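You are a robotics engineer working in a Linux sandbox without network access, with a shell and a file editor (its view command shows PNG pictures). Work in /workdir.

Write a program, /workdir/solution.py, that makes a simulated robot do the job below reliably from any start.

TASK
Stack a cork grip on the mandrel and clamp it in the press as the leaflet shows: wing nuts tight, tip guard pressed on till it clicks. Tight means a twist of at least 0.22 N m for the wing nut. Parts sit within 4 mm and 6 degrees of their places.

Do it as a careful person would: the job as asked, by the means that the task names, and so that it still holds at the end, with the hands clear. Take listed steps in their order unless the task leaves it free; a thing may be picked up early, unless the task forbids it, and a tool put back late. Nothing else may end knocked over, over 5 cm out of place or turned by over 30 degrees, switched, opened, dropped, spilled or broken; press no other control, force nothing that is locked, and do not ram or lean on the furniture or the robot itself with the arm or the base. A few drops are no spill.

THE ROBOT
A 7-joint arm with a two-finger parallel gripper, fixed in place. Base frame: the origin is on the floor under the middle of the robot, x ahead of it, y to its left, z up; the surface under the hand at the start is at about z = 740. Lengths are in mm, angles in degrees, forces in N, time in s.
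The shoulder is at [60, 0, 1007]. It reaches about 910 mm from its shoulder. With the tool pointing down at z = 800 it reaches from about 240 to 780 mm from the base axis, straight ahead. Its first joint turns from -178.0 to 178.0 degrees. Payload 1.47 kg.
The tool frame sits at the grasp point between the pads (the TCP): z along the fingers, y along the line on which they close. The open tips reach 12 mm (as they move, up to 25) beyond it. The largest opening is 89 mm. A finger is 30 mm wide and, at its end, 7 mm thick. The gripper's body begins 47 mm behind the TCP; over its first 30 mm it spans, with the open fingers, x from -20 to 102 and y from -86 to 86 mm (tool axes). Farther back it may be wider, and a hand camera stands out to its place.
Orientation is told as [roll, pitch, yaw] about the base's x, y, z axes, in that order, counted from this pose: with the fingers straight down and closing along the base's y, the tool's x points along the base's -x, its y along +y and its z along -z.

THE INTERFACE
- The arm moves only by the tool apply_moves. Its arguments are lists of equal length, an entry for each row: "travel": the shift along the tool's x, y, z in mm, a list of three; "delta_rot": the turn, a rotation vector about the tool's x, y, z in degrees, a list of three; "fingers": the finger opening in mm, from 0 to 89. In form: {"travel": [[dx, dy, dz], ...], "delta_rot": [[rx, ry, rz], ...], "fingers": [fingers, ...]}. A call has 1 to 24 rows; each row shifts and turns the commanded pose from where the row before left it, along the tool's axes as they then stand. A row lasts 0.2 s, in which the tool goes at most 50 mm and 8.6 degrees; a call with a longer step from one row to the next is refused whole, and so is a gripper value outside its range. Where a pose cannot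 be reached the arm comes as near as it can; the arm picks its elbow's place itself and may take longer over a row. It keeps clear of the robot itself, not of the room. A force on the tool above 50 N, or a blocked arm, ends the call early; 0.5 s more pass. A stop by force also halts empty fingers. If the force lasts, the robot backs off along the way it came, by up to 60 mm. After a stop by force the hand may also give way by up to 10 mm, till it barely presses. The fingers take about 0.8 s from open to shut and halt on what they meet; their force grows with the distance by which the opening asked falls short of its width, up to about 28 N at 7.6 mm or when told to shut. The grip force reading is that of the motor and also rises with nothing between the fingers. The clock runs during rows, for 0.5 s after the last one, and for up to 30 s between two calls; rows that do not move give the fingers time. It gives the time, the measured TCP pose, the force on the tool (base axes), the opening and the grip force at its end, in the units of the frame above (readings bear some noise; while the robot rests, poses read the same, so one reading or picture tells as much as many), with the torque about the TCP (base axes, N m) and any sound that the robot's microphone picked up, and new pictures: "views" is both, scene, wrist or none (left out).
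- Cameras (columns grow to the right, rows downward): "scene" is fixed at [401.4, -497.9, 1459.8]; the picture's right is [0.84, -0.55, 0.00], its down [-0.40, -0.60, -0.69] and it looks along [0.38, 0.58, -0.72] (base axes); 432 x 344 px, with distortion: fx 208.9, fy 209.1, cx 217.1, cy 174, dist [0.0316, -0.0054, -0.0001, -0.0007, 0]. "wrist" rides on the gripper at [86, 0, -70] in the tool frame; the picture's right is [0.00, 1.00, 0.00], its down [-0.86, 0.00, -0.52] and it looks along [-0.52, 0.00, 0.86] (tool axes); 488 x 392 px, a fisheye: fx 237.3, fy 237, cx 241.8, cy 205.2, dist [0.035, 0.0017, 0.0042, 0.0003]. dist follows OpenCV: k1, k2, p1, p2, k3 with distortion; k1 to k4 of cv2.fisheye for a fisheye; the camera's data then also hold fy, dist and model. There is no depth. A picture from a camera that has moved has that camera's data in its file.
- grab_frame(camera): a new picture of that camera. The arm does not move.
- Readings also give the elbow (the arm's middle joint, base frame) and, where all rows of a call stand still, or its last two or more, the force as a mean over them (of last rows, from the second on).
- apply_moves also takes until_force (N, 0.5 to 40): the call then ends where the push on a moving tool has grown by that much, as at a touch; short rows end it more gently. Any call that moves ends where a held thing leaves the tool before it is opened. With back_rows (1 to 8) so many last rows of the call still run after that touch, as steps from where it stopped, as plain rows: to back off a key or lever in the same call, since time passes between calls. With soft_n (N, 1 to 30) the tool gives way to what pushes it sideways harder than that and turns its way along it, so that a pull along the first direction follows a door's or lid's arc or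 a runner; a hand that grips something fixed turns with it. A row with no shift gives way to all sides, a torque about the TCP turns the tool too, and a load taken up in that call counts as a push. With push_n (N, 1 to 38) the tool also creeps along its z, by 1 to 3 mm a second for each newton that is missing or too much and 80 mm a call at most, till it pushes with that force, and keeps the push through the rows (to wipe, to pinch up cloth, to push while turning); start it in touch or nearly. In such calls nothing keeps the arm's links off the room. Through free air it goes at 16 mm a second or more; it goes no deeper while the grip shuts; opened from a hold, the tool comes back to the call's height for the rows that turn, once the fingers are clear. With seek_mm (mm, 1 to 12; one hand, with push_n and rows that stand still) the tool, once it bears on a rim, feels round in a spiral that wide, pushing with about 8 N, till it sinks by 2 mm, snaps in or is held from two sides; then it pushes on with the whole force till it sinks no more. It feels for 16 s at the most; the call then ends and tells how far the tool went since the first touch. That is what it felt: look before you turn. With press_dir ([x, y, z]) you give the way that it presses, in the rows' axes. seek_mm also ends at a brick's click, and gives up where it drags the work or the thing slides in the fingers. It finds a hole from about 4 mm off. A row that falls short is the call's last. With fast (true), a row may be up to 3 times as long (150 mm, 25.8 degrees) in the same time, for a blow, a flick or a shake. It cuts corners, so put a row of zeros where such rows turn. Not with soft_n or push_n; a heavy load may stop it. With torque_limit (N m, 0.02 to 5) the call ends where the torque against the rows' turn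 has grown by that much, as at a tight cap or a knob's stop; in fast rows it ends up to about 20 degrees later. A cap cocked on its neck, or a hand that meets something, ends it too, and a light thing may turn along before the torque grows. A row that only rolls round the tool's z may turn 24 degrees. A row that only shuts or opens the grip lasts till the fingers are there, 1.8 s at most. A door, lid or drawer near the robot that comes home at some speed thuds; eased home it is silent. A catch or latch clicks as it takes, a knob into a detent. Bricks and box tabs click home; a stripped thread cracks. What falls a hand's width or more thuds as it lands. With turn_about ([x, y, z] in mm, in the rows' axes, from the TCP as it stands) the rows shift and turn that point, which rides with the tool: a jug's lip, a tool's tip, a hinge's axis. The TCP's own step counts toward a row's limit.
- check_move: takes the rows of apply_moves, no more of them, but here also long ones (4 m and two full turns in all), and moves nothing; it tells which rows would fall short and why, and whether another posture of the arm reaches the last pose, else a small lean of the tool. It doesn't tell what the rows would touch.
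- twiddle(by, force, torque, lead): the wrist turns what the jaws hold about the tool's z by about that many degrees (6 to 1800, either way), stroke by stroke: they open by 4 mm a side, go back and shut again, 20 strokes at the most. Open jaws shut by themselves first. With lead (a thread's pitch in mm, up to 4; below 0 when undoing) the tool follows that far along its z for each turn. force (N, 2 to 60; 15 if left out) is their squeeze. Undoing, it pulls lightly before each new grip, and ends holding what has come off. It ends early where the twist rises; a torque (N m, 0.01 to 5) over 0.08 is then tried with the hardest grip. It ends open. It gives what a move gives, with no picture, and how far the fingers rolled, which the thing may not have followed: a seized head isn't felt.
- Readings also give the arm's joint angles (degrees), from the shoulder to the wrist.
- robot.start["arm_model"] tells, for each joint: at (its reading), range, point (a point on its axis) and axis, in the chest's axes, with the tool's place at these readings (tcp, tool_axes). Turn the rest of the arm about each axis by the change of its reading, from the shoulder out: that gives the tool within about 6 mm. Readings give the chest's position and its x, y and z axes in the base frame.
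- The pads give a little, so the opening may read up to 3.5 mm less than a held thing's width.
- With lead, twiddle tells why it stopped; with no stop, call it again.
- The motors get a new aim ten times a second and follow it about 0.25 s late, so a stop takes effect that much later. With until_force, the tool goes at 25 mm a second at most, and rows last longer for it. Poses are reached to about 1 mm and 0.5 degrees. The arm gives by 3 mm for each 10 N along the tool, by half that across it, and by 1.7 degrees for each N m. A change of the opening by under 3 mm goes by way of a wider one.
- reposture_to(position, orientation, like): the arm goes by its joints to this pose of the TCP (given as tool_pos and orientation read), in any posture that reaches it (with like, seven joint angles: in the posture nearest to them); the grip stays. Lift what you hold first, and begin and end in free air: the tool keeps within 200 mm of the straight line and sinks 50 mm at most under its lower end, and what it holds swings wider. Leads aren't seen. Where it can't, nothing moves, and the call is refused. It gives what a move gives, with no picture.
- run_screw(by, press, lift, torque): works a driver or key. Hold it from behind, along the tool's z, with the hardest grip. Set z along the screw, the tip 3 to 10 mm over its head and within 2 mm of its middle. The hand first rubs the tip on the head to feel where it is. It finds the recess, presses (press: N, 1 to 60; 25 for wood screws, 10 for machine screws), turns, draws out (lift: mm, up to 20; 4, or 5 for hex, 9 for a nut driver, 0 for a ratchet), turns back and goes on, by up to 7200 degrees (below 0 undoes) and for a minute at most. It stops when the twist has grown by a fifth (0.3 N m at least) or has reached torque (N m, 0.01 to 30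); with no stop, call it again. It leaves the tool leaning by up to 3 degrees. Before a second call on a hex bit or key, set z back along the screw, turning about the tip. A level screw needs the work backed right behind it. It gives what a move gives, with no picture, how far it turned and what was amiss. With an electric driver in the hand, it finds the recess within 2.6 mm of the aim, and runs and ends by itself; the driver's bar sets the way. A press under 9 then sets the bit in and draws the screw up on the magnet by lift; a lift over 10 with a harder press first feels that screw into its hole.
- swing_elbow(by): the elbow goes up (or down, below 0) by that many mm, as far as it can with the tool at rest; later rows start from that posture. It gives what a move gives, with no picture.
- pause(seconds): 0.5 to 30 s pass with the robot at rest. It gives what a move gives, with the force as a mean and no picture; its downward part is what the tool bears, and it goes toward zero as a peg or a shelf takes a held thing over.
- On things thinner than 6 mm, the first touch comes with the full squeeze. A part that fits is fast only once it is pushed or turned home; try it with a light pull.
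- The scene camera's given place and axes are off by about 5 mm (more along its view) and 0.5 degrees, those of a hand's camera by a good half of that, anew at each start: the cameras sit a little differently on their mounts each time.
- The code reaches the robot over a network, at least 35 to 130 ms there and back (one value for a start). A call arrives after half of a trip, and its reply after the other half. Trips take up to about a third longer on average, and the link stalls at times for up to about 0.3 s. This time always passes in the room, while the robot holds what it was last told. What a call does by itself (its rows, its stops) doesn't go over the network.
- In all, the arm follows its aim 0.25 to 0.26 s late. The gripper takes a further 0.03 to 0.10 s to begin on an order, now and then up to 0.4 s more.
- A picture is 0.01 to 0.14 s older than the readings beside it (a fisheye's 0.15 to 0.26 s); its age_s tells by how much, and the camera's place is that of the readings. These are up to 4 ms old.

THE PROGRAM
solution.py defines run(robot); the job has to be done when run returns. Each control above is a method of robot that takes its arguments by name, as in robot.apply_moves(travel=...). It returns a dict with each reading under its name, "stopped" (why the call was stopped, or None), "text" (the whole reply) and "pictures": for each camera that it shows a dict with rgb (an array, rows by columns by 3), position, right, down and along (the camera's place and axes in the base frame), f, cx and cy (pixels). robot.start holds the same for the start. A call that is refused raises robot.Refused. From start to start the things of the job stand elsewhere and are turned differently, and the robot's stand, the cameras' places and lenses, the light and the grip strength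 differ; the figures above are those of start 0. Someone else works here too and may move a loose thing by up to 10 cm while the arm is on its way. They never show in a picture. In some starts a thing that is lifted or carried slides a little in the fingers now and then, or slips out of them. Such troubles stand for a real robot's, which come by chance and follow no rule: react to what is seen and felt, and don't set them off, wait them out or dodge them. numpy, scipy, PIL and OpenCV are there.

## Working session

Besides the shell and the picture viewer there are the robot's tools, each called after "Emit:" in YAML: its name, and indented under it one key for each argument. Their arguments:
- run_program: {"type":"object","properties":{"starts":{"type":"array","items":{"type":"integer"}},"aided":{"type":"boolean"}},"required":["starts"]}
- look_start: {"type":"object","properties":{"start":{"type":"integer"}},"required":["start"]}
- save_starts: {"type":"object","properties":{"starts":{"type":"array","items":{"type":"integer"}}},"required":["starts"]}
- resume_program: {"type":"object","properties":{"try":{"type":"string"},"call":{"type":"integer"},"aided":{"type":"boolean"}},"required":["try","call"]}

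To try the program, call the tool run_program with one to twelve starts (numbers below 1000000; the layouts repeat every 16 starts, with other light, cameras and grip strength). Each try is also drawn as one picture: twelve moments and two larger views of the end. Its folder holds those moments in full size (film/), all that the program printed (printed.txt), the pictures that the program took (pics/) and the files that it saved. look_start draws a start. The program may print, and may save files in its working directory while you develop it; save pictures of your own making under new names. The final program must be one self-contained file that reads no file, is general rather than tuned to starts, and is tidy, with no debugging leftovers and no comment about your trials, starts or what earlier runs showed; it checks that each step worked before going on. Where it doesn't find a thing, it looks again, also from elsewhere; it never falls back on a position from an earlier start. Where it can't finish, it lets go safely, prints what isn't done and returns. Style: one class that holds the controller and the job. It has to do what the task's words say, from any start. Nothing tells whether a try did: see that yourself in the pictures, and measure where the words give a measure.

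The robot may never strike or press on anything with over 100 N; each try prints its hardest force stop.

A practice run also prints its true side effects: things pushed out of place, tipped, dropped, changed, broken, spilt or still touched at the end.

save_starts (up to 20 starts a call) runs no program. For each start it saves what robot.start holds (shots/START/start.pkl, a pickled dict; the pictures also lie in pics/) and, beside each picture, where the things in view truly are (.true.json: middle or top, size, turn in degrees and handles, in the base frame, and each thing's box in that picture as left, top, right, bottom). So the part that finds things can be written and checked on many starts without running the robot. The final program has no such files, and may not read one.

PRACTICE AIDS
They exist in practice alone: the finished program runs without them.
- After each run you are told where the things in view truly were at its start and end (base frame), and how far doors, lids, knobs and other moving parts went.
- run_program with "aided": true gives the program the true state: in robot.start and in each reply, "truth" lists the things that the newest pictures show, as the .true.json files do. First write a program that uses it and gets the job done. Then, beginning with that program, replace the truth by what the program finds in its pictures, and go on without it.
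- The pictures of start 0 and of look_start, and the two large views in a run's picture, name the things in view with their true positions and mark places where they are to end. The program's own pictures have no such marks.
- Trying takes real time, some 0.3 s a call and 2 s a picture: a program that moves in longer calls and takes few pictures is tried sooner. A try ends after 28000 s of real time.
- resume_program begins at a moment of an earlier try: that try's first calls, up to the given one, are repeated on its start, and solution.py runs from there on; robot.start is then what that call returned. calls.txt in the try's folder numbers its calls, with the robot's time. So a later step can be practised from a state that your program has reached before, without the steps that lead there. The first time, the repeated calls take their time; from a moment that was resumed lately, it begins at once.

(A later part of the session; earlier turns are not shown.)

```bash
cd /workdir && cat src/a_head.py src/b_vision.py
```

```text
"""Stack a cork grip on its mandrel, clamp it in the press and cap the tip.

Lengths are in mm, angles in degrees. A hand pose is [x, y, z, heading, tilt, roll]:
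the camera side of the hand faces the heading, and a positive tilt swings the
fingertips towards it. A part's pose is the middle of its foot and a rotation.
"""
from types import SimpleNamespace as Record

import cv2
import numpy as np
from scipy import ndimage
from scipy.optimize import least_squares
from scipy.spatial import KDTree
from scipy.spatial.transform import Rotation

# The parts, and the order of the rings on the leaflet from the bottom up.
TABLE = 740.0
STACK = ["black", "red", "plain", "plain", "long", "green", "long", "plain", "red", "black"]
ORDER = ["mandrel", *STACK, "bar", "nut", "nut", "guard"]
HEIGHT = dict(black=12.7, red=12.7, green=12.7, plain=12.7, long=25.4, bar=15.0, nut=20.0, guard=18.0)
WIDTH = dict.fromkeys(STACK, 31.5) | dict(bar=40.0, nut=16.0, guard=16.0, mandrel=6.0)
BASE_TOP = TABLE + 25.0
POST_TOP = TABLE + 201.5
POST_SPACING = 60.0
HOLDER_HEIGHT = 30.0
MANDREL_LENGTH = 212.0
MANDREL_TOP = TABLE + 215.0
HUB_HEIGHT = 10.0
WING = [(7, 3), (13.5, 5), (19.5, 13.5), (19, 18.5), (14.5, 20), (9.5, 15), (6.5, 10)]
PITCH = 1.25
TIGHT = 0.36  # N m, with a margin over the 0.22 asked

# Each round part as a cylinder (radius, length, bores at the foot and the top), and the angles at which it can lie.
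BODY = {kind: (15.6, HEIGHT[kind], (3.3, 3.3)) for kind in STACK}
BODY |= dict(nut=(7.8, HUB_HEIGHT, (4.2, 4.2)), guard=(7.8, 18.0, (3.6, 0)), mandrel=(3.0, MANDREL_LENGTH, (0, 0)))
RESTS = dict.fromkeys(STACK, (90,)) | dict(nut=(90, 120), guard=(90, 180), mandrel=(90,))

# Log colours against the mat: lightness, red over green, green over blue.
COLOUR = dict(black=(-0.5, 0.2, 0.21), red=(-0.2, 1.03, 0.32), green=(-0.12, -0.35, 0.63),
              plain=(0.5, 0.27, 0.48))
# What a blob of each kind may really be, and how much a good fit of that shape counts.
LOOK_ALIKE = dict(plain=dict(plain=1.0, long=1.0), nut=dict(nut=1.0, guard=0.79), guard=dict(nut=1.0, guard=0.88))

# The robot.
SHOULDER = np.array([60.0, 0.0, 1007.0])
UPPER_ARM, FOREARM = 297.6, 351.2
CAMERA_AT = np.array([86.15, 0.0, -69.65])
CAMERA_AXES = Rotation.from_euler("xyz", [0.06, 31.13, -89.97], degrees=True).as_matrix()
READY = np.array([600.0, 0.0, TABLE + 360, 0.0, 0.0, 0.0])
READY_JOINTS = [0, 14, 0, 78, 0, 88, 0]
TRAVEL_Z = TABLE + 270.0
LOOK_HEIGHT = 70.0

# The overhead map of the bench.
CELL = 2.0
GRID = np.dstack(np.meshgrid(np.arange(190, 1010, CELL), np.arange(-660, 660, CELL), indexing="ij"))
UP = np.array([0.0, 0.0, 1.0])


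# ---------------------------------------------------------------- geometry

def norm(v):
    return np.linalg.norm(v, axis=-1)


def wrap(angle, period=360.0):
    return (angle + period / 2) % period - period / 2


def turn(vector):
    return Rotation.from_rotvec(vector, degrees=True).as_matrix()


def level(angle):
    """The level unit vector at this angle."""
    angle = np.radians(angle)
    return np.stack([np.cos(angle), np.sin(angle), 0 * angle], -1)


def bearing(v):
    return np.degrees(np.arctan2(v[..., 1], v[..., 0]))


def tipped(part):
    """How far a part leans from upright."""
    return round(np.degrees(np.arccos(np.clip(part.axes[2, 2], -1, 1))), 1)


def on_mat(point):
    return np.r_[point[:2], TABLE]


def middle_of(part):
    return part.place + BODY[part.kind][1] / 2 * part.axes[:, 2]


def lying(kind, point, azimuth, angle):
    """The pose of a part that rests over this point, its top leaning by the angle towards the azimuth."""
    radius, length, _ = BODY[kind]
    axes = turn(azimuth * UP) @ turn([0, angle, 0]) @ turn(90 * UP)
    height = radius * np.sin(np.radians(angle)) + length / 2 * abs(axes[2, 2])
    return point + height * UP - length / 2 * axes[:, 2], axes


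def hand_axes(pose):
    angles = np.asarray(pose, float)[..., 3:] * [1, -1, 1]
    return Rotation.from_euler("ZYX", angles, degrees=True).as_matrix() * [1, -1, -1]


def hand_angles(axes, heading):
    """Heading, tilt and roll of these tool axes, the heading counted near the given one."""
    angles = Rotation.from_matrix(axes * [1, -1, -1]).as_euler("ZYX", degrees=True) * [1, -1, 1]
    angles[0] = heading + wrap(angles[0] - heading)
    return angles


def fingertip(gap):
    """How far the fingertips stand beyond the TCP at this opening."""
    return np.sqrt(55 ** 2 - (gap / 2 - 8.2) ** 2) - 30


def hand_boxes(gap):
    """The hand as boxes in tool axes (low and high corner): four of the body, then the fingers."""
    half, tip = gap / 2, fingertip(gap)
    boxes = [[(-31, -51, -160), (31, 51, -47)], [(-55, -17, -122), (-30, 17, -82)],
             [(72, -22, -100), (105, 22, -65)], [(30, -16, -150), (90, 16, -90)]]
    for x, inner, outer, back, front in [(15, half, half + 7.5, tip - 14, tip),
                                         (15, half, half + 15, tip - 42, tip - 14),
                                         (16, half + 5, half + 27, tip - 55, tip - 33),
                                         (16, half + 12, min(86, half + 46), -75, tip - 50)]:
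        boxes += [[(-x, inner, back), (x, outer, front)], [(-x, -outer, back), (x, -inner, front)]]
    return np.array(boxes, float)


def lattice(low, high, counts):
    sides = [np.linspace(*side) for side in zip(low, high, counts)]
    return np.stack(np.meshgrid(*sides, indexing="ij"), -1).reshape(-1, len(sides))


# ---------------------------------------------------------------- camera

def make_view(reply, mount):
    """The wrist picture of a reply, with the tool's pose and the pixels that the hand leaves free."""
    data = reply["pictures"]["wrist"]
    rgb = data["rgb"].astype(np.float32)
    view = Record(rgb=rgb, log=np.log(cv2.GaussianBlur(rgb, (0, 0), 0.6) + 8),
                  focal=np.array([data["f"], data["fy"]]), centre=np.array([data["cx"], data["cy"]]),
                  lens=np.array(data["dist"]), tcp=np.array(reply["tool_pos"], float),
                  tool=np.array([data["right"], data["down"], data["along"]]).T @ CAMERA_AXES)
    set_mount(view, mount)
    rows, columns = np.indices(rgb.shape[:2])
    hidden = ((rows >= 335) | (np.hypot(columns - data["cx"], rows - data["cy"]) > 255)).astype(np.uint8)
    hidden[0] = hidden[:, 0] = hidden[:, -1] = 1
    for low, high in hand_boxes(reply["finger_gap"])[4:]:
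        corners = project(view, view.tcp + lattice(low, high, (5, 5, 5)) @ view.tool.T)
        cv2.fillConvexPoly(hidden, cv2.convexHull(corners.astype(np.int32)), 1)
    view.free = 1 - cv2.dilate(hidden, np.ones((5, 5), np.uint8))
    return view


def set_mount(view, mount):
    """Place the camera, given how it is shifted and turned on its mount."""
    view.eye = view.tcp + view.tool @ (CAMERA_AT + mount[:3])
    view.axes = turn(mount[3:6]) @ CAMERA_AXES @ view.tool.T


def project(view, points):
    local = (points - view.eye) @ view.axes.T
    radius = np.maximum(np.hypot(local[..., 0], local[..., 1]), 1e-9)
    angle = np.arctan2(radius, local[..., 2])
    bent = angle * (1 + angle ** 2 * np.polyval(view.lens[::-1], angle ** 2))
    return local[..., :2] * (bent / radius)[..., None] * view.focal + view.centre


def sample(image, pixels, mode=cv2.INTER_LINEAR):
    table = pixels.reshape(-1, pixels.shape[-2], 2).astype(np.float32)
    values = cv2.remap(image, table, None, mode, borderMode=cv2.BORDER_REPLICATE)
    return values.reshape(pixels.shape[:-1] + image.shape[2:])


def in_sight(view, points):
    return sample(view.free, project(view, points), cv2.INTER_NEAREST) > 0


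def dark_spot(view, point, radius, search):
    """The pixel of a hole of this radius within `search` pixels of where the point shows, or None."""
    size = radius * view.focal[0] / norm(point - view.eye)
    corner = np.round(project(view, point)).astype(int) - 24
    if not in_sight(view, point + 14 * level(np.arange(0, 360, 45))).all():
        return None
    pixels = corner + np.indices((49, 49)).T
    patch = sample(view.rgb, pixels)[..., :2].max(-1)
    soft = cv2.GaussianBlur(patch, (0, 0), 0.4 * size)
    around = [ndimage.shift(soft, step[:2], order=1, mode="nearest")
              for step in (1.6 * size + 1) * level(np.arange(0, 360, 45))]
    depth = np.where(norm(pixels - corner - 24) <= search, np.min(around, 0) - soft, 0)
    spot = pixels.reshape(-1, 2)[depth.argmax()].astype(float)
    for _ in range(4):
        away = norm(pixels - spot)
        rim, floor = np.median(patch[(away > size + 1.5) & (away < size + 3)]), patch[away < size + 0.5].min()
        if floor > 0.7 * rim or depth.max() < 0.15 * rim:
            return None
        weight = np.clip((rim - patch) / (rim - floor) - 0.25, 0, 0.5) * (away < size + 2)
        spot = np.tensordot(weight, pixels, 2) / weight.sum()
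    return spot


def find_tip(view, point):
    """The bright end face of the mandrel at this point's height and near it, or None."""
    spots, around = point + lattice((-7, -7, 0), (7, 7, 0), (57, 57, 1)), level(np.arange(0, 360, 30))
    face, rim = (sample(view.log[..., 2], project(view, spots[:, None] + radius * around), cv2.INTER_CUBIC)
                 for radius in (0.8, 2.7))
    contrast = face.mean(1) - np.sort(rim, 1)[:, 6:].mean(1)
    if contrast.max() < 0.15:
        return None
    weight = (contrast - 0.7 * contrast.max()).clip(0) * (norm(spots - spots[contrast.argmax()]) < 2)
    return weight @ spots / weight.sum()


def find_foot(view, point, heading):
    """The held mandrel's foot near this point: where its dark stripe ends on the block below, or None."""
    spots = point + np.arange(-16, 16, 0.25)[:, None] * level(heading)
    stripe = spots[:, None] + [[-0.7], [0], [0.7]] * level(heading + 90)
    blue = sample(view.log[..., 2], project(view, stripe), cv2.INTER_CUBIC).mean(1)
    rise = ndimage.gaussian_filter1d(blue, 4, order=1)
    return spots[rise.argmax()] - 2.2 * level(heading) if rise.max() > 0.008 else None


def calibrate(views, holes, heights):
    """Find the camera's offset on its mount from holes seen in several views.

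    `heights` holds the heights at which each hole may lie. Returns the offset and the holes' places.
    """
    mount, points = np.zeros(6), np.array(holes, float)
    for search, height_error in ((11, 8.0), (4, 4.0), (2.5, 0.15)):
        seen = [[(k, dark_spot(view, point, 3.5, search)) for k, point in enumerate(points)
                 if view.eye[2] - point[2] > 0.72 * norm(view.eye - point)] for view in views]
        seen = [[(k, spot) for k, spot in spots if spot is not None] for spots in seen]
        prior = np.array(holes, float)
        if height_error < 8:
            prior[:, 2] = [min(options, key=lambda h: abs(h - z)) for options, z in zip(heights, points[:, 2])]

        def misfit(x):
            trial = x[6:].reshape(-1, 3)
            errors = [x[:3] / 30, x[3:6] / 3, ((trial - prior) * 0.2 / [8, 8, height_error]).ravel()]
            for view, spots in zip(views, seen):
                set_mount(view, x[:6])
                pixels = project(view, trial)
                errors += [pixels[k] - spot for k, spot in spots]
            return np.concatenate(errors)

        best = least_squares(misfit, np.r_[mount, points.ravel()], loss="soft_l1", f_scale=0.3, max_nfev=30).x
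        best = least_squares(misfit, best, loss="cauchy", f_scale=0.3, max_nfev=15).x
        misfit(best)
        mount, points = best[:6], best[6:].reshape(-1, 3)
    return mount, points


# ---------------------------------------------------------------- edge models
# An outline is an array of edge points, each followed by the edge's direction there.

def arc(radius, z, count, middle=0.0, half=180.0, at=(0, 0)):
    angles = middle + half * ((2 * np.arange(count) + 1) / count - 1)
    return np.hstack([radius * level(angles) + [*at, z], level(angles + 90)])


def line(start, end, count):
    start, way = np.array(start, float), np.subtract(end, start)
    return np.hstack([start + way * (np.arange(count)[:, None] + 0.5) / count, np.tile(way / norm(way), (count, 1))])


def flanks(eye, radius, low, high, count, at=(0, 0)):
    """The two lines along which an upright cylinder stands out, and the half angle between them."""
    eye = eye - [*at, 0]
    half = np.degrees(np.arccos(min(1, radius / np.hypot(*eye[:2]))))
    feet = radius * level(bearing(eye) + np.array([-half, half])) + [*at, 0]
    return np.vstack([line(foot + low * UP, foot + high * UP, count) for foot in feet]), half


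def block(eye, half_x, half_y, height, spacing):
    """The top edges of a block and the bottom edges that face the eye."""
    corners = np.array([[1, 1, 0], [-1, 1, 0], [-1, -1, 0], [1, -1, 0]]) * [half_x, half_y, 0]
    edges = []
    for a, b in zip(corners, np.roll(corners, -1, 0)):
        count = int(norm(a - b) / spacing)
        edges.append(line(a + height * UP, b + height * UP, count))
        if (eye - a) @ (a + b) > 0:
            edges.append(line(a, b, count // 2))
    return np.vstack(edges)


def all_round(kind, eye):
    """The edges of a round part that show from this eye, whichever way up it is."""
    radius, length, bores = BODY[kind]
    sides, half = flanks(eye, radius, 0, length, 1 + int(length / norm(eye) * np.hypot(*eye[:2]) / 2))
    edges = [sides] if half > 40 else []
    for z, bore, rise in zip((0, length), bores, (-eye[2], eye[2] - length)):
        if rise > 0.15 * norm(eye):
            edges += [arc(radius, z, int(3.1 * radius)), arc(bore, z, 20 if bore else 0)]
        elif half > 40:
            edges.append(arc(radius, z, int(1.3 * radius), bearing(eye), half))
    if kind == "nut":
        for side in (-1, 1):
            corners = [(side * x, 1.6 * np.sign(eye[1]) * np.sign((x - 11) * side * -eye[0] + (13 - z) * eye[2]), z)
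                       for x, z in WING]
            edges += [line(start, end, 3) for start, end in zip(corners, corners[1:])]
    return np.vstack(edges)


def outline(kind, eye):
    """The edges of an upright part that show from this eye, in the part's own axes."""
    facing = bearing(eye)
    if kind in STACK:
        edges = [all_round(kind, eye)]
    elif kind == "top":
        edges = [arc(15.5, 0, 10, facing + side, 35) for side in (-125, 125)] + [arc(3.3, 0, 14, facing, 60)]
    elif kind == "bar":
        edges = [block(eye, 82, 20, 15, 5), arc(3.65, 15, 20)]
        edges += [arc(4.65, 15, 20, at=(x, 0)) for x in (-POST_SPACING, POST_SPACING)]
    elif kind == "nut":
        edges = [arc(7.6, HUB_HEIGHT, 14, middle, 68) for middle in (90, -90)] + [arc(4.3, HUB_HEIGHT, 16)]
        if np.hypot(*eye[:2]) > 0.5 * eye[2]:
            edges += [arc(8, 0, 6, facing + side, 20) for side in (-42, 42)]
        for x in (-13, 13):
            rim = arc(6.5, 0, 8, 90 - 2 * x, 65, (x, 13.5))[:, [0, 2, 1, 3, 5, 4]]
            edges += [rim + [0, y, 0, 0, 0, 0] for y in (-1.6, 1.6)]
            end = 6.5 * level(bearing(eye[::2] - [x, 13.5]) - np.sign(x) * 87)[[0, 2, 1]] + [x, 0, 13.5]
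            edges.append(line(end - [0, 1.2, 0], end + [0, 1.2, 0], 8))
    elif kind == "guard":
        sides, half = flanks(eye, 7.8, 3, 14, 5)
        edges = [arc(6.6, 18, 16, facing + 180, 70), arc(6.6, 18, 6, facing, 60), sides,
                 arc(7, 0, 14, facing, 70)] if half > 70 else [arc(7.9, 14, 40)]
    elif kind == "press":
        edges = [block(eye, 85, 35, 25, 6), arc(3.3, 25, 24)]
        for x in (-POST_SPACING, POST_SPACING):
            edges += [arc(3.3, POST_TOP - TABLE, 16, at=(x, 0)), flanks(eye, 4, 90, 198, 14, (x, 0))[0]]
    else:
        edges = [block(eye, 20, 20, HOLDER_HEIGHT, 3)] + [line((x, -20, 4), (x, 20, 4), 5) for x in (-40, 40)]
    return np.vstack(edges)


def fit(views, kind, place, axes, span, frame=np.eye(3), held=False, model=outline):
    """Lay a part's edges on the pictures' edges.

    The search covers `span` (three shifts, three turns) either way along the frame's axes.
    Returns the place, the axes and the mean strength of the edges.
    """
    span, parts, pivot = np.array(span, float), [], UP * (BODY[kind][1] / 2 if kind in BODY else 0)
    middle = place + axes @ pivot
    for view in views:
        edges = model(kind, (view.eye - place) @ axes)
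        if not held:
            edges = edges[in_sight(view, place + edges[:, :3] @ axes.T)]
        if len(edges):
            points = place + edges[:, :3] @ axes.T
            along = project(view, points + 0.1 * edges[:, 3:] @ axes.T) - project(view, points)
            shade = view.log.mean(-1, keepdims=True)
            parts.append((view, 2 * view.log - 1.4 * shade, edges[:, :3] - pivot,
                          along[:, ::-1] * [-1, 1] / (norm(along)[:, None] + 1e-9)))
    if not parts:
        return place, axes, 0.0

    def strength(trials, step):
        turned = turn(trials[:, 3:] @ frame.T) @ axes
        steps = []
        for view, image, points, across in parts:
            pixels = project(view, points @ turned.transpose(0, 2, 1) + (middle + trials[:, :3] @ frame.T)[:, None])
            steps.append(norm(sample(image, pixels + step * across, cv2.INTER_CUBIC)
                              - sample(image, pixels - step * across, cv2.INTER_CUBIC)))
        return np.sqrt(np.hstack(steps) + 0.02).mean(1)

    random = np.random.default_rng(0)
    trials = random.uniform(-1, 1, (900, 6)) * span
    for stage in range(8):
        scores = strength(trials, 1.6 if stage < 2 else 0.9)
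        best = trials[np.argsort(-scores)[:20]]
        spread = 1.3 * np.cov(best.T) + np.diag((0.005 * span) ** 2)
        fresh = random.multivariate_normal(best[:8].mean(0), spread, 160)
        trials = np.vstack([best, np.clip(fresh, -1.2 * span, 1.2 * span)])
    x = best[:8].mean(0)
    axes = turn(frame @ x[3:]) @ axes
    return middle + frame @ x[:3] - axes @ pivot, axes, float(scores.max())


# ---------------------------------------------------------------- the overhead map

def covers(view, points):
    """Which of these points the view shows, and steeply enough."""
    return in_sight(view, points) & (view.eye[2] - points[..., 2] > 0.6 * norm(points - view.eye))


def overhead(view):
    """One view laid on the map: log colour against the mat, how unlike the mat it is, and what it covers."""
    points = np.dstack([GRID, np.full(GRID.shape[:2], TABLE + 10)])
    covered = covers(view, points)
    colour = sample(view.log, project(view, points))
    colour -= np.median(colour[covered & (abs(GRID - [580, 0]) < [300, 500]).all(-1)], axis=0)
    light = colour.mean(-1)
    hue = norm(colour - light[..., None])
    mat = (covered & (hue < 0.12)).astype(np.float32)
    shade, weight = (cv2.blur(cv2.blur(layer, (25, 25)), (25, 25)) for layer in (light * mat, mat))
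    light -= shade / (weight + 1e-3)
    tones = np.dstack([light, colour[..., 0] - colour[..., 1], colour[..., 1] - colour[..., 2]])
    return tones, np.maximum(hue / 0.2, abs(light) / 0.3), covered


def merge(views):
    """The colours and the occupied cells on which most of the views agree."""
    tones, odd, covered = map(np.array, zip(*map(overhead, views)))
    count = covered.sum(0)
    odd = np.take_along_axis(np.sort(np.where(covered, odd, 99), 0), ((count - 1).clip(0) // 3)[None], 0)[0]
    tones = np.sort(np.where(covered[..., None], tones, 99), 0)
    middle = [np.take_along_axis(tones, k.clip(0)[None, ..., None], 0)[0] for k in ((count - 1) // 2, count // 2)]
    return np.mean(middle, 0), (odd > 1) & (count > 0)


def footprint(centre, yaw, half_x, half_y, cells=GRID):
    local = (cells - centre[:2]) @ turn(yaw * UP)[:2, :2]
    return (abs(local) <= [half_x, half_y]).all(-1)


def find_block(kind, mask, half_x, half_y, least=0.62):
    """The rectangle of this size that best fills the mask while standing free, or None."""
    reach = CELL * np.ceil((np.hypot(half_x, half_y) + 12) / CELL)
    cells = np.dstack(np.meshgrid(*[np.arange(-reach, reach + 1, CELL)] * 2, indexing="ij"))
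    best, found = least, None
    for yaw in range(0, 180, 4 if half_y > 10 else 1):
        inside = footprint(np.zeros(2), yaw, half_x, half_y, cells)
        margin = footprint(np.zeros(2), yaw, half_x + 12, half_y + 12, cells) & ~inside
        score = cv2.filter2D(mask.astype(np.float32), -1, inside / inside.sum() - margin / margin.sum())
        if score.max() > best:
            best = score.max()
            found = Record(kind=kind, place=np.r_[GRID.reshape(-1, 2)[score.argmax()], TABLE], axes=turn(yaw * UP))
    return found


def find_discs(mask, radius):
    """The middles of the blobs at least this thick, thickest first; they are cleared from the mask."""
    found = []
    while True:
        depth = CELL * cv2.distanceTransform(mask.astype(np.uint8), cv2.DIST_L2, 5)
        peak = cv2.GaussianBlur(depth, (0, 0), 1.0).argmax()
        if depth.flat[peak] < radius:
            return found
        found.append(GRID.reshape(-1, 2)[peak])
        mask &= norm(GRID - found[-1]) > (21 if radius > 10 else 25)


def ring_colour(tone):
    return min(COLOUR, key=lambda name: norm((tone - COLOUR[name]) * [0.6, 1, 1]))


def read_map(views, fixed):
    """The parts on the mat, roughly placed, and points on everything else that stands there.

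    The press and the holder are looked for only if they are not yet among the `fixed` things.
    """
    tones, occupied = merge(views)
    labels, _ = ndimage.label(occupied)
    foreign = (np.bincount(labels.ravel())[labels] * CELL ** 2 > 30000) | (norm(GRID - SHOULDER[:2]) > 890)
    foreign = occupied & (foreign | (abs(GRID[..., 1]) > 630))
    gaps, _ = ndimage.label(~occupied)
    mask = (occupied | (np.bincount(gaps.ravel())[gaps] * CELL ** 2 < 120)) & ~foreign
    parts = []
    for kind, half_x, half_y, tint in (("press", 115, 36, tones[..., 1] < 0.45), ("bar", 83, 21, tones[..., 1] > 0.35),
                                       ("holder", 40, 22, tones[..., 1] < 0.5)):
        part = fixed.get(kind) or find_block(kind, mask & tint, half_x, half_y)
        if part:
            parts.append(part)
            mask &= ~footprint(part.place, bearing(part.axes[:, 0]), half_x + 5, half_y + 4)
    for centre in find_discs(mask, 11.5):
        kind = ring_colour(np.median(tones[norm(GRID - centre) < 10], axis=0))
        parts.append(Record(kind=kind, place=np.r_[centre, TABLE], axes=np.eye(3)))
    small = mask.copy()
    for centre in find_discs(mask, 4.5):
        _, red, yellow = np.median(tones[occupied & (norm(GRID - centre) < 7)], axis=0)
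        for _ in range(3):
            cells = GRID[small & (norm(GRID - centre) < 23)]
            centre = cells.mean(0)
        if yellow > 0.28:
            parts.append(Record(kind="guard" if red > 0.82 * yellow else "nut", place=np.r_[centre, TABLE],
                                axes=turn(bearing(np.linalg.eigh(np.cov(cells.T))[1][:, 1]) * UP)))
    # The leaflet leans back from its front edge; the other things are smaller.
    foreign = ndimage.binary_opening(foreign & (GRID[..., 0] > 400), iterations=2)
    rise = np.minimum(np.cumsum(foreign, 0) * CELL * 1.9, 275)
    return parts, np.dstack([GRID, TABLE + rise])[::4, ::4][foreign[::4, ::4]]


def holes_of(parts):
    """The holes in these parts' top faces, and the heights at which each may lie."""
    holes, heights = [], []
    for part in parts:
        tops = dict(plain=(12.7, 25.4), red=(12.7,), green=(12.7,), bar=(15.0,), press=(25.0,)).get(part.kind)
        for x in (-POST_SPACING, 0, POST_SPACING) if part.kind == "bar" else (0,) if tops else ():
            holes.append(part.place + part.axes @ [x, 0, np.mean(tops)])
            heights.append(TABLE + np.array(tops))
    return holes, heights


def sharpen(part, views):
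    """Fit a part of the map to the views that show it best, and tell it from the kind that looks like it there."""
    views = [view for view in views if in_sight(view, part.place + 18 * level(np.arange(0, 360, 60))).all()]
    views = sorted(views, key=lambda view: norm((view.eye - part.place)[:2]))[:6 if part.kind == "press" else 3]
    weights = LOOK_ALIKE.get(part.kind, {part.kind: 1.0})
    spins = dict(nut=20, bar=4, press=3, holder=6)
    fits = {kind: fit(views, kind, part.place, part.axes, [7, 7, 0, 0, 0, spins.get(kind, 0)]) for kind in weights}
    part.kind = max(fits, key=lambda kind: weights[kind] * fits[kind][2])
    part.place, part.axes, part.strength = fits[part.kind]


# ---------------------------------------------------------------- fallen parts

def find_rod(views, others):
    """The mandrel if it lies on the mat or across low things, else None: a thin bright line with an orange end."""
    ridges = [cv2.morphologyEx(view.log[..., 0], cv2.MORPH_TOPHAT, np.ones((9, 9))) for view in views]
    thin = np.zeros(GRID.shape[:2], bool)
    for height in (3, 8, 14, 21, 29):
        points = np.dstack([GRID, np.full(GRID.shape[:2], TABLE + height)])
        covered = np.array([covers(view, points) for view in views])
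        bright = np.array([sample(ridge, project(view, points)) > 0.12 for view, ridge in zip(views, ridges)])
        thin |= (bright & covered).sum(0) > np.maximum(0.66 * covered.sum(0), 1)
    rod = find_block("mandrel", thin & (KDTree(others[:, :2]).query(GRID)[0] > 15), MANDREL_LENGTH / 2, 2.2, 0.45)
    if not rod:
        return None
    views = sorted(views, key=lambda view: norm((view.eye - rod.place)[:2]))[:5]
    fits = [fit(views, "mandrel", *lying("mandrel", rod.place + height * UP, bearing(rod.axes[:, 0]), 90),
                [14, 2, 5, 0, 2 + height / 2.5, 1], rod.axes, model=all_round) for height in (2, 10, 18)]
    rod.place, rod.axes, rod.strength = max(fits, key=lambda found: found[2])
    ends = rod.place + np.array([5, MANDREL_LENGTH - 5])[:, None] * rod.axes[:, 2]
    foot, top = np.median([sample(view.log, project(view, ends)) @ [1, 0, -1] for view in views], axis=0)
    if foot > top:
        rod.place, rod.axes = rod.place + MANDREL_LENGTH * rod.axes[:, 2], rod.axes * [-1, 1, -1]
    hover = min(rod.place[2], rod.place[2] + MANDREL_LENGTH * rod.axes[2, 2]) - TABLE - 3
    rod.place[2] -= hover if hover < 4 else 0
    return rod if abs(top - foot) > 0.2 else None


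def find_posture(views, point, postures):
    """Which of these (kind, angle) postures the near views show over the point; returns the part."""
    found = []
    for kind, angle in postures:
        sweep = (180 if kind in STACK else 360) if angle % 180 else 180 if kind == "nut" else 1
        for azimuth in range(0, sweep, 45):
            place, axes, strength = fit(views, kind, *lying(kind, point, azimuth, angle),
                                        [7, 7, 0, 0, 0, 25 * (sweep > 1)], model=all_round)
            found.append(Record(kind=kind, place=place, axes=axes, strength=strength))
    return max(found, key=lambda part: part.strength)
```

```bash
cd /workdir && cat src/c_plan.py src/e_debug.py
```

```text
# ---------------------------------------------------------------- planning

def rod_points(radius, low, high, spacing=8.0):
    """Points on an upright cylinder."""
    around = radius * level(np.linspace(0, 360, int(4 + radius), endpoint=False))
    heights = np.linspace(high, low, 1 + int((high - low) / spacing))
    return (around + heights[:, None, None] * UP).reshape(-1, 3)


def surface(part):
    """Points on those faces of a part that the hand could run into."""
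    if part.kind == "press":
        points = [lattice((-85, -35, 25), (85, 35, 25), (25, 8, 1)), lattice((-115, -35, 7), (115, 35, 7), (32, 8, 1))]
        points += [rod_points(4, 25, POST_TOP - TABLE, 14) + [x, 0, 0] for x in (-POST_SPACING, POST_SPACING)]
    elif part.kind == "holder":
        points = [lattice((-20, -20, 15), (20, 20, HOLDER_HEIGHT), (7, 7, 2)), lattice((-40, -20, 7), (40, 20, 7), (12, 6, 1))]
    elif part.kind == "bar":
        points = [lattice((-82, -20, 5), (82, 20, 15), (24, 3, 2))]
    elif part.kind == "nut":
        points = [rod_points(8, 10, 10), lattice((-19.5, -1.7, 12), (19.5, 1.7, 19), (7, 2, 2))]
    elif part.kind == "mandrel":
        points = [rod_points(4, 20, MANDREL_LENGTH + 4, 16)]
    else:
        points = [rod_points(WIDTH[part.kind] / 2, 4, HEIGHT[part.kind])]
    return part.place + np.vstack(points) @ part.axes.T


def assembly(press, count):
    """Points on the press with the first `count` parts of the job in place."""
    points, height = [surface(press)], BASE_TOP
    for kind in ORDER[:count]:
        part = Record(kind=kind, place=np.r_[press.place[:2], TABLE if kind == "mandrel" else height], axes=press.axes)
        if kind == "nut":
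            points += [part.place + press.axes[:, 0] * x + rod_points(19.5, 12, 22) for x in (-POST_SPACING, POST_SPACING)]
        else:
            points.append(surface(part))
            height += HEIGHT.get(kind, 0)
    return np.vstack(points)


def wrist_and_elbow(poses):
    """Where the arm's wrist and the back end of its forearm are for these hand poses, elbow up."""
    along = hand_axes(poses)[..., 2]
    forearm = (poses[:, :3] - SHOULDER) * [1, 1, 0]
    for _ in range(3):
        across = forearm - along * (forearm * along).sum(-1, keepdims=True)
        wrist = poses[:, :3] - 246.8 * along - 76 * across / norm(across)[:, None]
        distance = norm(wrist - SHOULDER)[:, None]
        out = (wrist - SHOULDER) / distance
        over = UP - out * out[:, 2:]
        inner = np.clip((FOREARM ** 2 + distance ** 2 - UPPER_ARM ** 2) / (2 * FOREARM * distance), -1, 1)
        slope = np.arccos(inner) + np.arcsin(77.5 / FOREARM)
        forearm = out * np.cos(slope) - over / norm(over)[:, None] * np.sin(slope)
    return wrist, wrist - FOREARM * forearm


def overreach(poses):
    """By how much these poses are too far away for the arm."""
    return norm(wrist_and_elbow(poses)[0] - SHOULDER) - 638


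def wrist_at_ease(poses):
    """Whether a steeply tilted hand leaves the wrist bent down or aside; bent up, it would hang low over the mat."""
    wrist, elbow = wrist_and_elbow(poses)
    along, aside = hand_axes(poses)[..., 2], level(bearing(wrist - SHOULDER) + 90)
    down = np.cross(aside, wrist - elbow) / FOREARM
    return (abs(poses[:, 4]) <= 25) | ((along * down).sum(-1) + 0.7 * abs((along * aside).sum(-1)) > 0.15)


def clearance(poses, gap, points, load=None):
    """The room left around the fingers, hand and arm at each pose; 1 is ample, 0 is touching."""
    axes, boxes = hand_axes(poses), hand_boxes(gap)
    ample = [14] * 4 + [5] * 4 + [8] * 4
    if load is not None:
        boxes, ample = np.vstack([boxes, [load]]), ample + [8]
    wrist, elbow = wrist_and_elbow(poses)
    local = ((points - poses[:, None, :3]) @ axes).astype(np.float32)
    room = [norm(np.maximum(np.maximum(low - local, local - high), 0)).min(1) / want
            for (low, high), want in zip(boxes.astype(np.float32), ample)]
    tall = points[points[:, 2] > TABLE + 60]
    flange = poses[:, :3] - 180 * axes[..., 2]
    for start, end, radius in ((flange, flange - 85 * axes[..., 2], 42), (flange - 67 * axes[..., 2], wrist, 50),
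                               (wrist, elbow, 51)):
        way, offsets = (end - start)[:, None], tall - start[:, None]
        part = np.clip((offsets * way).sum(-1) / (way ** 2).sum(-1), 0, 1)
        room.append((norm(offsets - part[..., None] * way).min(1, initial=999) - radius) / 22)
    return np.min(room, 0)


def grasp_pose(part, angles, width, along):
    """The pose with these angles in which the fingertips reach down both sides of the part, that far along its axis."""
    point = part.place + along * part.axes[:, 2]
    if tipped(part):
        floor, depth = dict(mandrel=(-0.3, 4.5), nut=(0.8, 9), guard=(1.6, 7)).get(part.kind, (3, 12))
        point[2] = max(TABLE + floor, point[2] - depth)
    else:
        point[2] = part.place[2] + dict(guard=4.0, long=5.0).get(part.kind, 1.6)
    axes, tip = hand_axes(np.r_[0, 0, 0, angles]), fingertip(width)
    corners = lattice((-15, -width / 2 - 7.5, tip), (15, width / 2 + 7.5, tip), (2, 2, 1)) @ axes.T
    corner = np.sign(angles[1]) * max(0, 15 - 2 / max(np.tan(np.radians(abs(angles[1]))), 1e-3))
    return np.r_[(point - axes @ [-corner, 0, tip])[:2], point[2] - corners[:, 2].min(), angles]


def lifted(pose, height):
    return pose + np.r_[0, 0, height, 0, 0, 0]


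def aloft(pose):
    """The pose at travelling height over this one, drawn in if the arm cannot reach it."""
    pose = np.r_[pose[:2], max(TRAVEL_Z, pose[2]), pose[3:]]
    for _ in range(3):
        pose[:3] -= 1.1 * max(0, overreach(pose[None])[0]) * level(bearing(pose - np.r_[SHOULDER, 0, 0, 0]))
    return pose


def ways_to_grip(part):
    """Each way to close on a part: its cost, the hand's heading and roll, the width gripped, how far along the part's
    axis, and the changes of tilt that would then stand the part up."""
    yaw, azimuth, angle = bearing(part.axes[:, 0]), bearing(part.axes[:, 2]), tipped(part)
    all_ways = bearing(part.place) + np.arange(-150, 151, 10)
    if part.kind == "bar":
        return [(abs(roll) * 4, yaw + side, roll, 40, 0, [0])
                for side in (0, 180) for roll in (0, -5, 5, -10, 10, -14, 14)]
    if part.kind == "mandrel":
        return [(0.2 * abs(along - 110), azimuth + side, 0, 6, along, [-angle] if side and 100 < along < 140 else [])
                for side in (0, 180) for along in (25, 45, 65, 85, 105, 120, 135, 160, 185)]
    if part.kind == "nut" and angle:
        return [(0, azimuth, 0, 39, 14, [angle]), (0, azimuth + 180, 0, 39, 14, [-angle])]
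    if part.kind == "nut":
        return ([(abs(skew) * 0.6, yaw + side + skew, 0, 16, 0, [0]) for side in (0, 180) for skew in range(-24, 25, 8)]
                + [(25 + abs(skew), yaw + side + skew, 0, 39, 0, [0]) for side in (90, 270) for skew in range(-16, 17, 8)])
    width, length = WIDTH[part.kind], HEIGHT[part.kind]
    if angle != 90:
        return [(0, heading, 0, width, length / 2, [-90, 90] if angle else [0]) for heading in all_ways]
    return ([(0, azimuth + side, 0, width, length / 2, [90 - side] if part.kind == "guard" else [-90, 90])
             for side in (0, 180)] + [(0, azimuth + side, 0, length, length / 2, []) for side in (90, 270)])


def setting_down(kind, tilt, changes):
    """For a fallen part gripped at this tilt: a cost, and the tilt that stands it up (None if it can only be moved)."""
    low, high, slack = dict(mandrel=(-62, 0, 0), guard=(-35, 55, 20)).get(kind, (-35, 55, 36))
    options = [(100, None)]
    for change in changes:
        rest = np.clip(tilt + change, low, high)
        if abs(tilt + change - rest) <= slack:
            options.append((abs(tilt + change - rest) + 30 * (rest > 0), rest))
    return min(options, key=lambda option: option[0])


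def grasp_choices(part):
    """The ways to take a part, each with its cost."""
    outward, tilts = bearing(part.place), [-14, -7, 0, 6, 12, 17, 21, 25, 29, 33, 37, 41, 45]
    for cost, heading, roll, width, along, changes in ways_to_grip(part):
        swing = wrap(heading - outward)
        if abs(swing) > 155:
            continue
        for tilt in [-33, -26, -20, *tilts, 50, 55] if tipped(part) else tilts:
            extra, rest = setting_down(part.kind, tilt, changes) if tipped(part) else (0, tilt)
            pose = grasp_pose(part, np.array([outward + swing, tilt, roll]), width, along)
            for spare in (14, 8):
                yield Record(part=part, pose=pose, width=width, along=along, opening=width + spare, rest=rest,
                             cost=cost + extra + 0.04 * abs(swing) + 0.25 * abs(tilt) + 0.006 * tilt ** 2 + 14 - spare)


def plan_grasp(part, points):
    """The cheapest grasp of a part that the arm reaches and that keeps clear of the points, or None."""
    away = norm((points - part.place)[:, :2]) - (MANDREL_LENGTH if tipped(part) else 0)
    points = points[(away < 170) | (points[:, 2] > TABLE + 40) & (away < 520)]
    choices = sorted(grasp_choices(part), key=lambda grasp: grasp.cost)
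    poses = np.array([grasp.pose for grasp in choices])
    reached = np.maximum(overreach(poses), overreach(lifted(poses, LOOK_HEIGHT))) <= 0
    best = None
    for grasp in np.array(choices)[reached & (wrist_at_ease(poses) | (not tipped(part)))]:
        if best and grasp.cost >= best.cost:
            break
        pose, opening = grasp.pose, grasp.opening
        room = clearance(pose[None], opening, points)[0]
        if room > 0.2 and (not best or grasp.cost + 100 * (1 - min(room, 1)) < best.cost):
            path = np.linspace(lifted(pose, LOOK_HEIGHT), aloft(pose), 6)
            load = [(-85, -20, 0), (85, 20, 30)] if part.kind == "bar" else None
            room = min(room, clearance(np.array([lifted(pose, 12), lifted(pose, 30)]), opening, points).min(),
                       clearance(path, opening, points, load).min())
            grasp.cost += 100 * (1 - min(room, 1))
            if room > 0.2 and (not best or grasp.cost < best.cost):
                best = grasp
    return best


# ======== debug wrapper (development only)
import pickle, time, sys, traceback
np.set_printoptions(precision=1, suppress=True, linewidth=200)
RESUME = None; PROBE = True
LOG = open("log.txt", "w", buffering=1); JOB = []; FITS = []; T0 = time.time()
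def log(*a): print(f"{JOB[0].reply['t']:7.1f}" if JOB else "", *a, file=LOG)
NAME = {'steel mandrel': 'mandrel', 'press bar': 'bar', 'wing nut': 'nut', 'tip guard': 'guard', 'cork grip leaflet': 'leaflet'}
def true_near(kind, p):
    T = [o for o in JOB[0].reply.get('truth', []) if NAME.get(o['name'], o['name'].split()[0]) == {'tip': 'mandrel'}.get(kind, kind)]
    if not T: return None
    o = min(T, key=lambda o: norm(np.array(o['centre']) - p)); return (o['centre'], o['foot_top_z'], o['yaw'], o['tilt'])
_fit = fit
def fit(views, kind, place, axes, span, frame=np.eye(3), held=False, model=outline):
    r = _fit(views, kind, place, axes, span, frame, held, model); who = sys._getframe(1).f_code.co_name
    if len(views) == 1 and who not in ('sharpen', '<dictcomp>', 'find_posture'):
        rv = Rotation.from_matrix(r[1] @ axes.T).as_rotvec(degrees=True) @ frame; tr = true_near(kind, r[0])
        log('  fit', who, kind, r[0], 'd', (r[0] - place) @ frame, rv, 's %.2f' % r[2], 'true', tr)
        FITS.append(dict(who=who, kind=kind, place=place, axes=axes, span=span, frame=frame, held=held, out=r, true=tr, placed=JOB[0].placed, mount=JOB[0].mount.copy(),
                         reply={k: v for k, v in JOB[0].reply.items() if k != 'text'}))
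        pickle.dump(FITS[-1], open(f"fit{len(FITS):03d}.pkl", "wb"))
    return r
_tip = find_tip
def find_tip(view, point):
    r = _tip(view, point); log('  tip', r, 'true', true_near('tip', point))
    FITS.append(dict(who='tip', kind='tip', place=point, out=r, placed=JOB[0].placed, mount=JOB[0].mount.copy(), reply={k: v for k, v in JOB[0].reply.items() if k != 'text'}))
    pickle.dump(FITS[-1], open(f"fit{len(FITS):03d}.pkl", "wb")); return r
_foot = find_foot
def find_foot(view, point, heading):
    r = _foot(view, point, heading); log('  foot', None if r is None else r - point, 'true', true_near('mandrel', point))
    FITS.append(dict(who='foot', kind='mandrel', place=point, out=r, placed=JOB[0].placed, mount=JOB[0].mount.copy(), reply={k: v for k, v in JOB[0].reply.items() if k != 'text'}))
    pickle.dump(FITS[-1], open(f"fit{len(FITS):03d}.pkl", "wb")); return r
_post = find_posture
def find_posture(views, point, postures):
    p = _post(views, point, postures); log('  posture', len(views), point, '->', p.kind, tipped(p), round(bearing(p.axes[:, 2])), middle_of(p), 's %.2f' % p.strength, 'true', true_near(p.kind, p.place)); return p
_rod = find_rod
def find_rod(views, others):
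    p = _rod(views, others); log('  rod', p and (tipped(p), round(bearing(p.axes[:, 2])), middle_of(p), round(p.strength, 2))); return p
CALLS = [-1]
_read = CorkGripJob.read
def read(self, reply):
    CALLS[0] += 1; _read(self, reply)
    if time.time() - T0 > 3300: raise KeyError('watchdog')
CorkGripJob.read = read
_send = CorkGripJob.send
def send(self, rows, goal, **k):
    who = [f.name for f in traceback.extract_stack()[:-1] if f.name not in ('move', 'travel', 'look', 'spin', 'fingers', 'wrapped', '<listcomp>')][-1]
    try: return _send(self, rows, goal, **k)
    finally:
        r = self.reply; extra = [str(v)[:60] for key, v in r.items() if key == 'heard' or 'reach' in key]
        log('     ', who, len(rows), self.pose, 'err', (self.pose - goal), 'F', r['force'], 'Tz', r['torque'][2], 'gap', r['finger_gap'], 'j', [round(a) for a in r['joint angles'][:3]], 'foot' if self.held else '', self.foot() if self.held else '', (r['stopped'] or '')[:70], *extra)
CorkGripJob.send = send
def trace(name):
    f = getattr(CorkGripJob, name)
    def wrapped(self, *a, **k):
        log('>', name, *[(x.part.kind, tipped(x.part), x.pose, x.width, x.opening, x.along, x.rest, round(x.cost)) if hasattr(x, 'part') else (x.kind, x.place) if hasattr(x, 'kind') else x for x in a if not callable(x) and not isinstance(x, list)], 'real', round(time.time() - T0))
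        if name == 'attempt': pickle.dump({k: v for k, v in self.__dict__.items() if k not in ('robot', 'reply', 'troubles')}, open(f'state_{self.placed}_{CALLS[0]}.pkl', 'wb'))
        try: r = f(self, *a, **k)
        except (RuntimeError, ValueError) as e: log('! ', name, e); raise
        if name == 'survey': log('parts', self.mount, ' '.join('%s %.0f %.0f %.2f;' % (p.kind, *p.place[:2], p.strength) for p in [*self.parts, *self.fixed.values()]))
        if r is not None: log('<', name, r)
        return r
    setattr(CorkGripJob, name, wrapped)
for _n in ('attempt', 'straighten', 'survey', 'take', 'put_down', 'landing', 'look_closely', 'feel_in', 'screw_down', 'tighten', 'let_go', 'part_sits', 'nut_sits', 'guard_sits'): trace(_n)
def run(robot):
    JOB.append(CorkGripJob(robot))
    if RESUME: JOB[0].__dict__.update(pickle.loads(RESUME)); JOB[0].get_ready = lambda: None
    JOB[0].run()
    if PROBE and JOB[0].placed == len(ORDER):
        j = JOB[0]
        for nut in j.nuts:
            j.grip_wings(nut); out = [j.reply['torque'][2]]
            for _ in range(3): j.spin(2.5, 2.5); out.append(j.reply['torque'][2])
            print('probe', nut.place[2].round(2), out)
        j.fingers(46); j.travel(aloft(j.aim))
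    pass; print('real', round(time.time() - T0))
```

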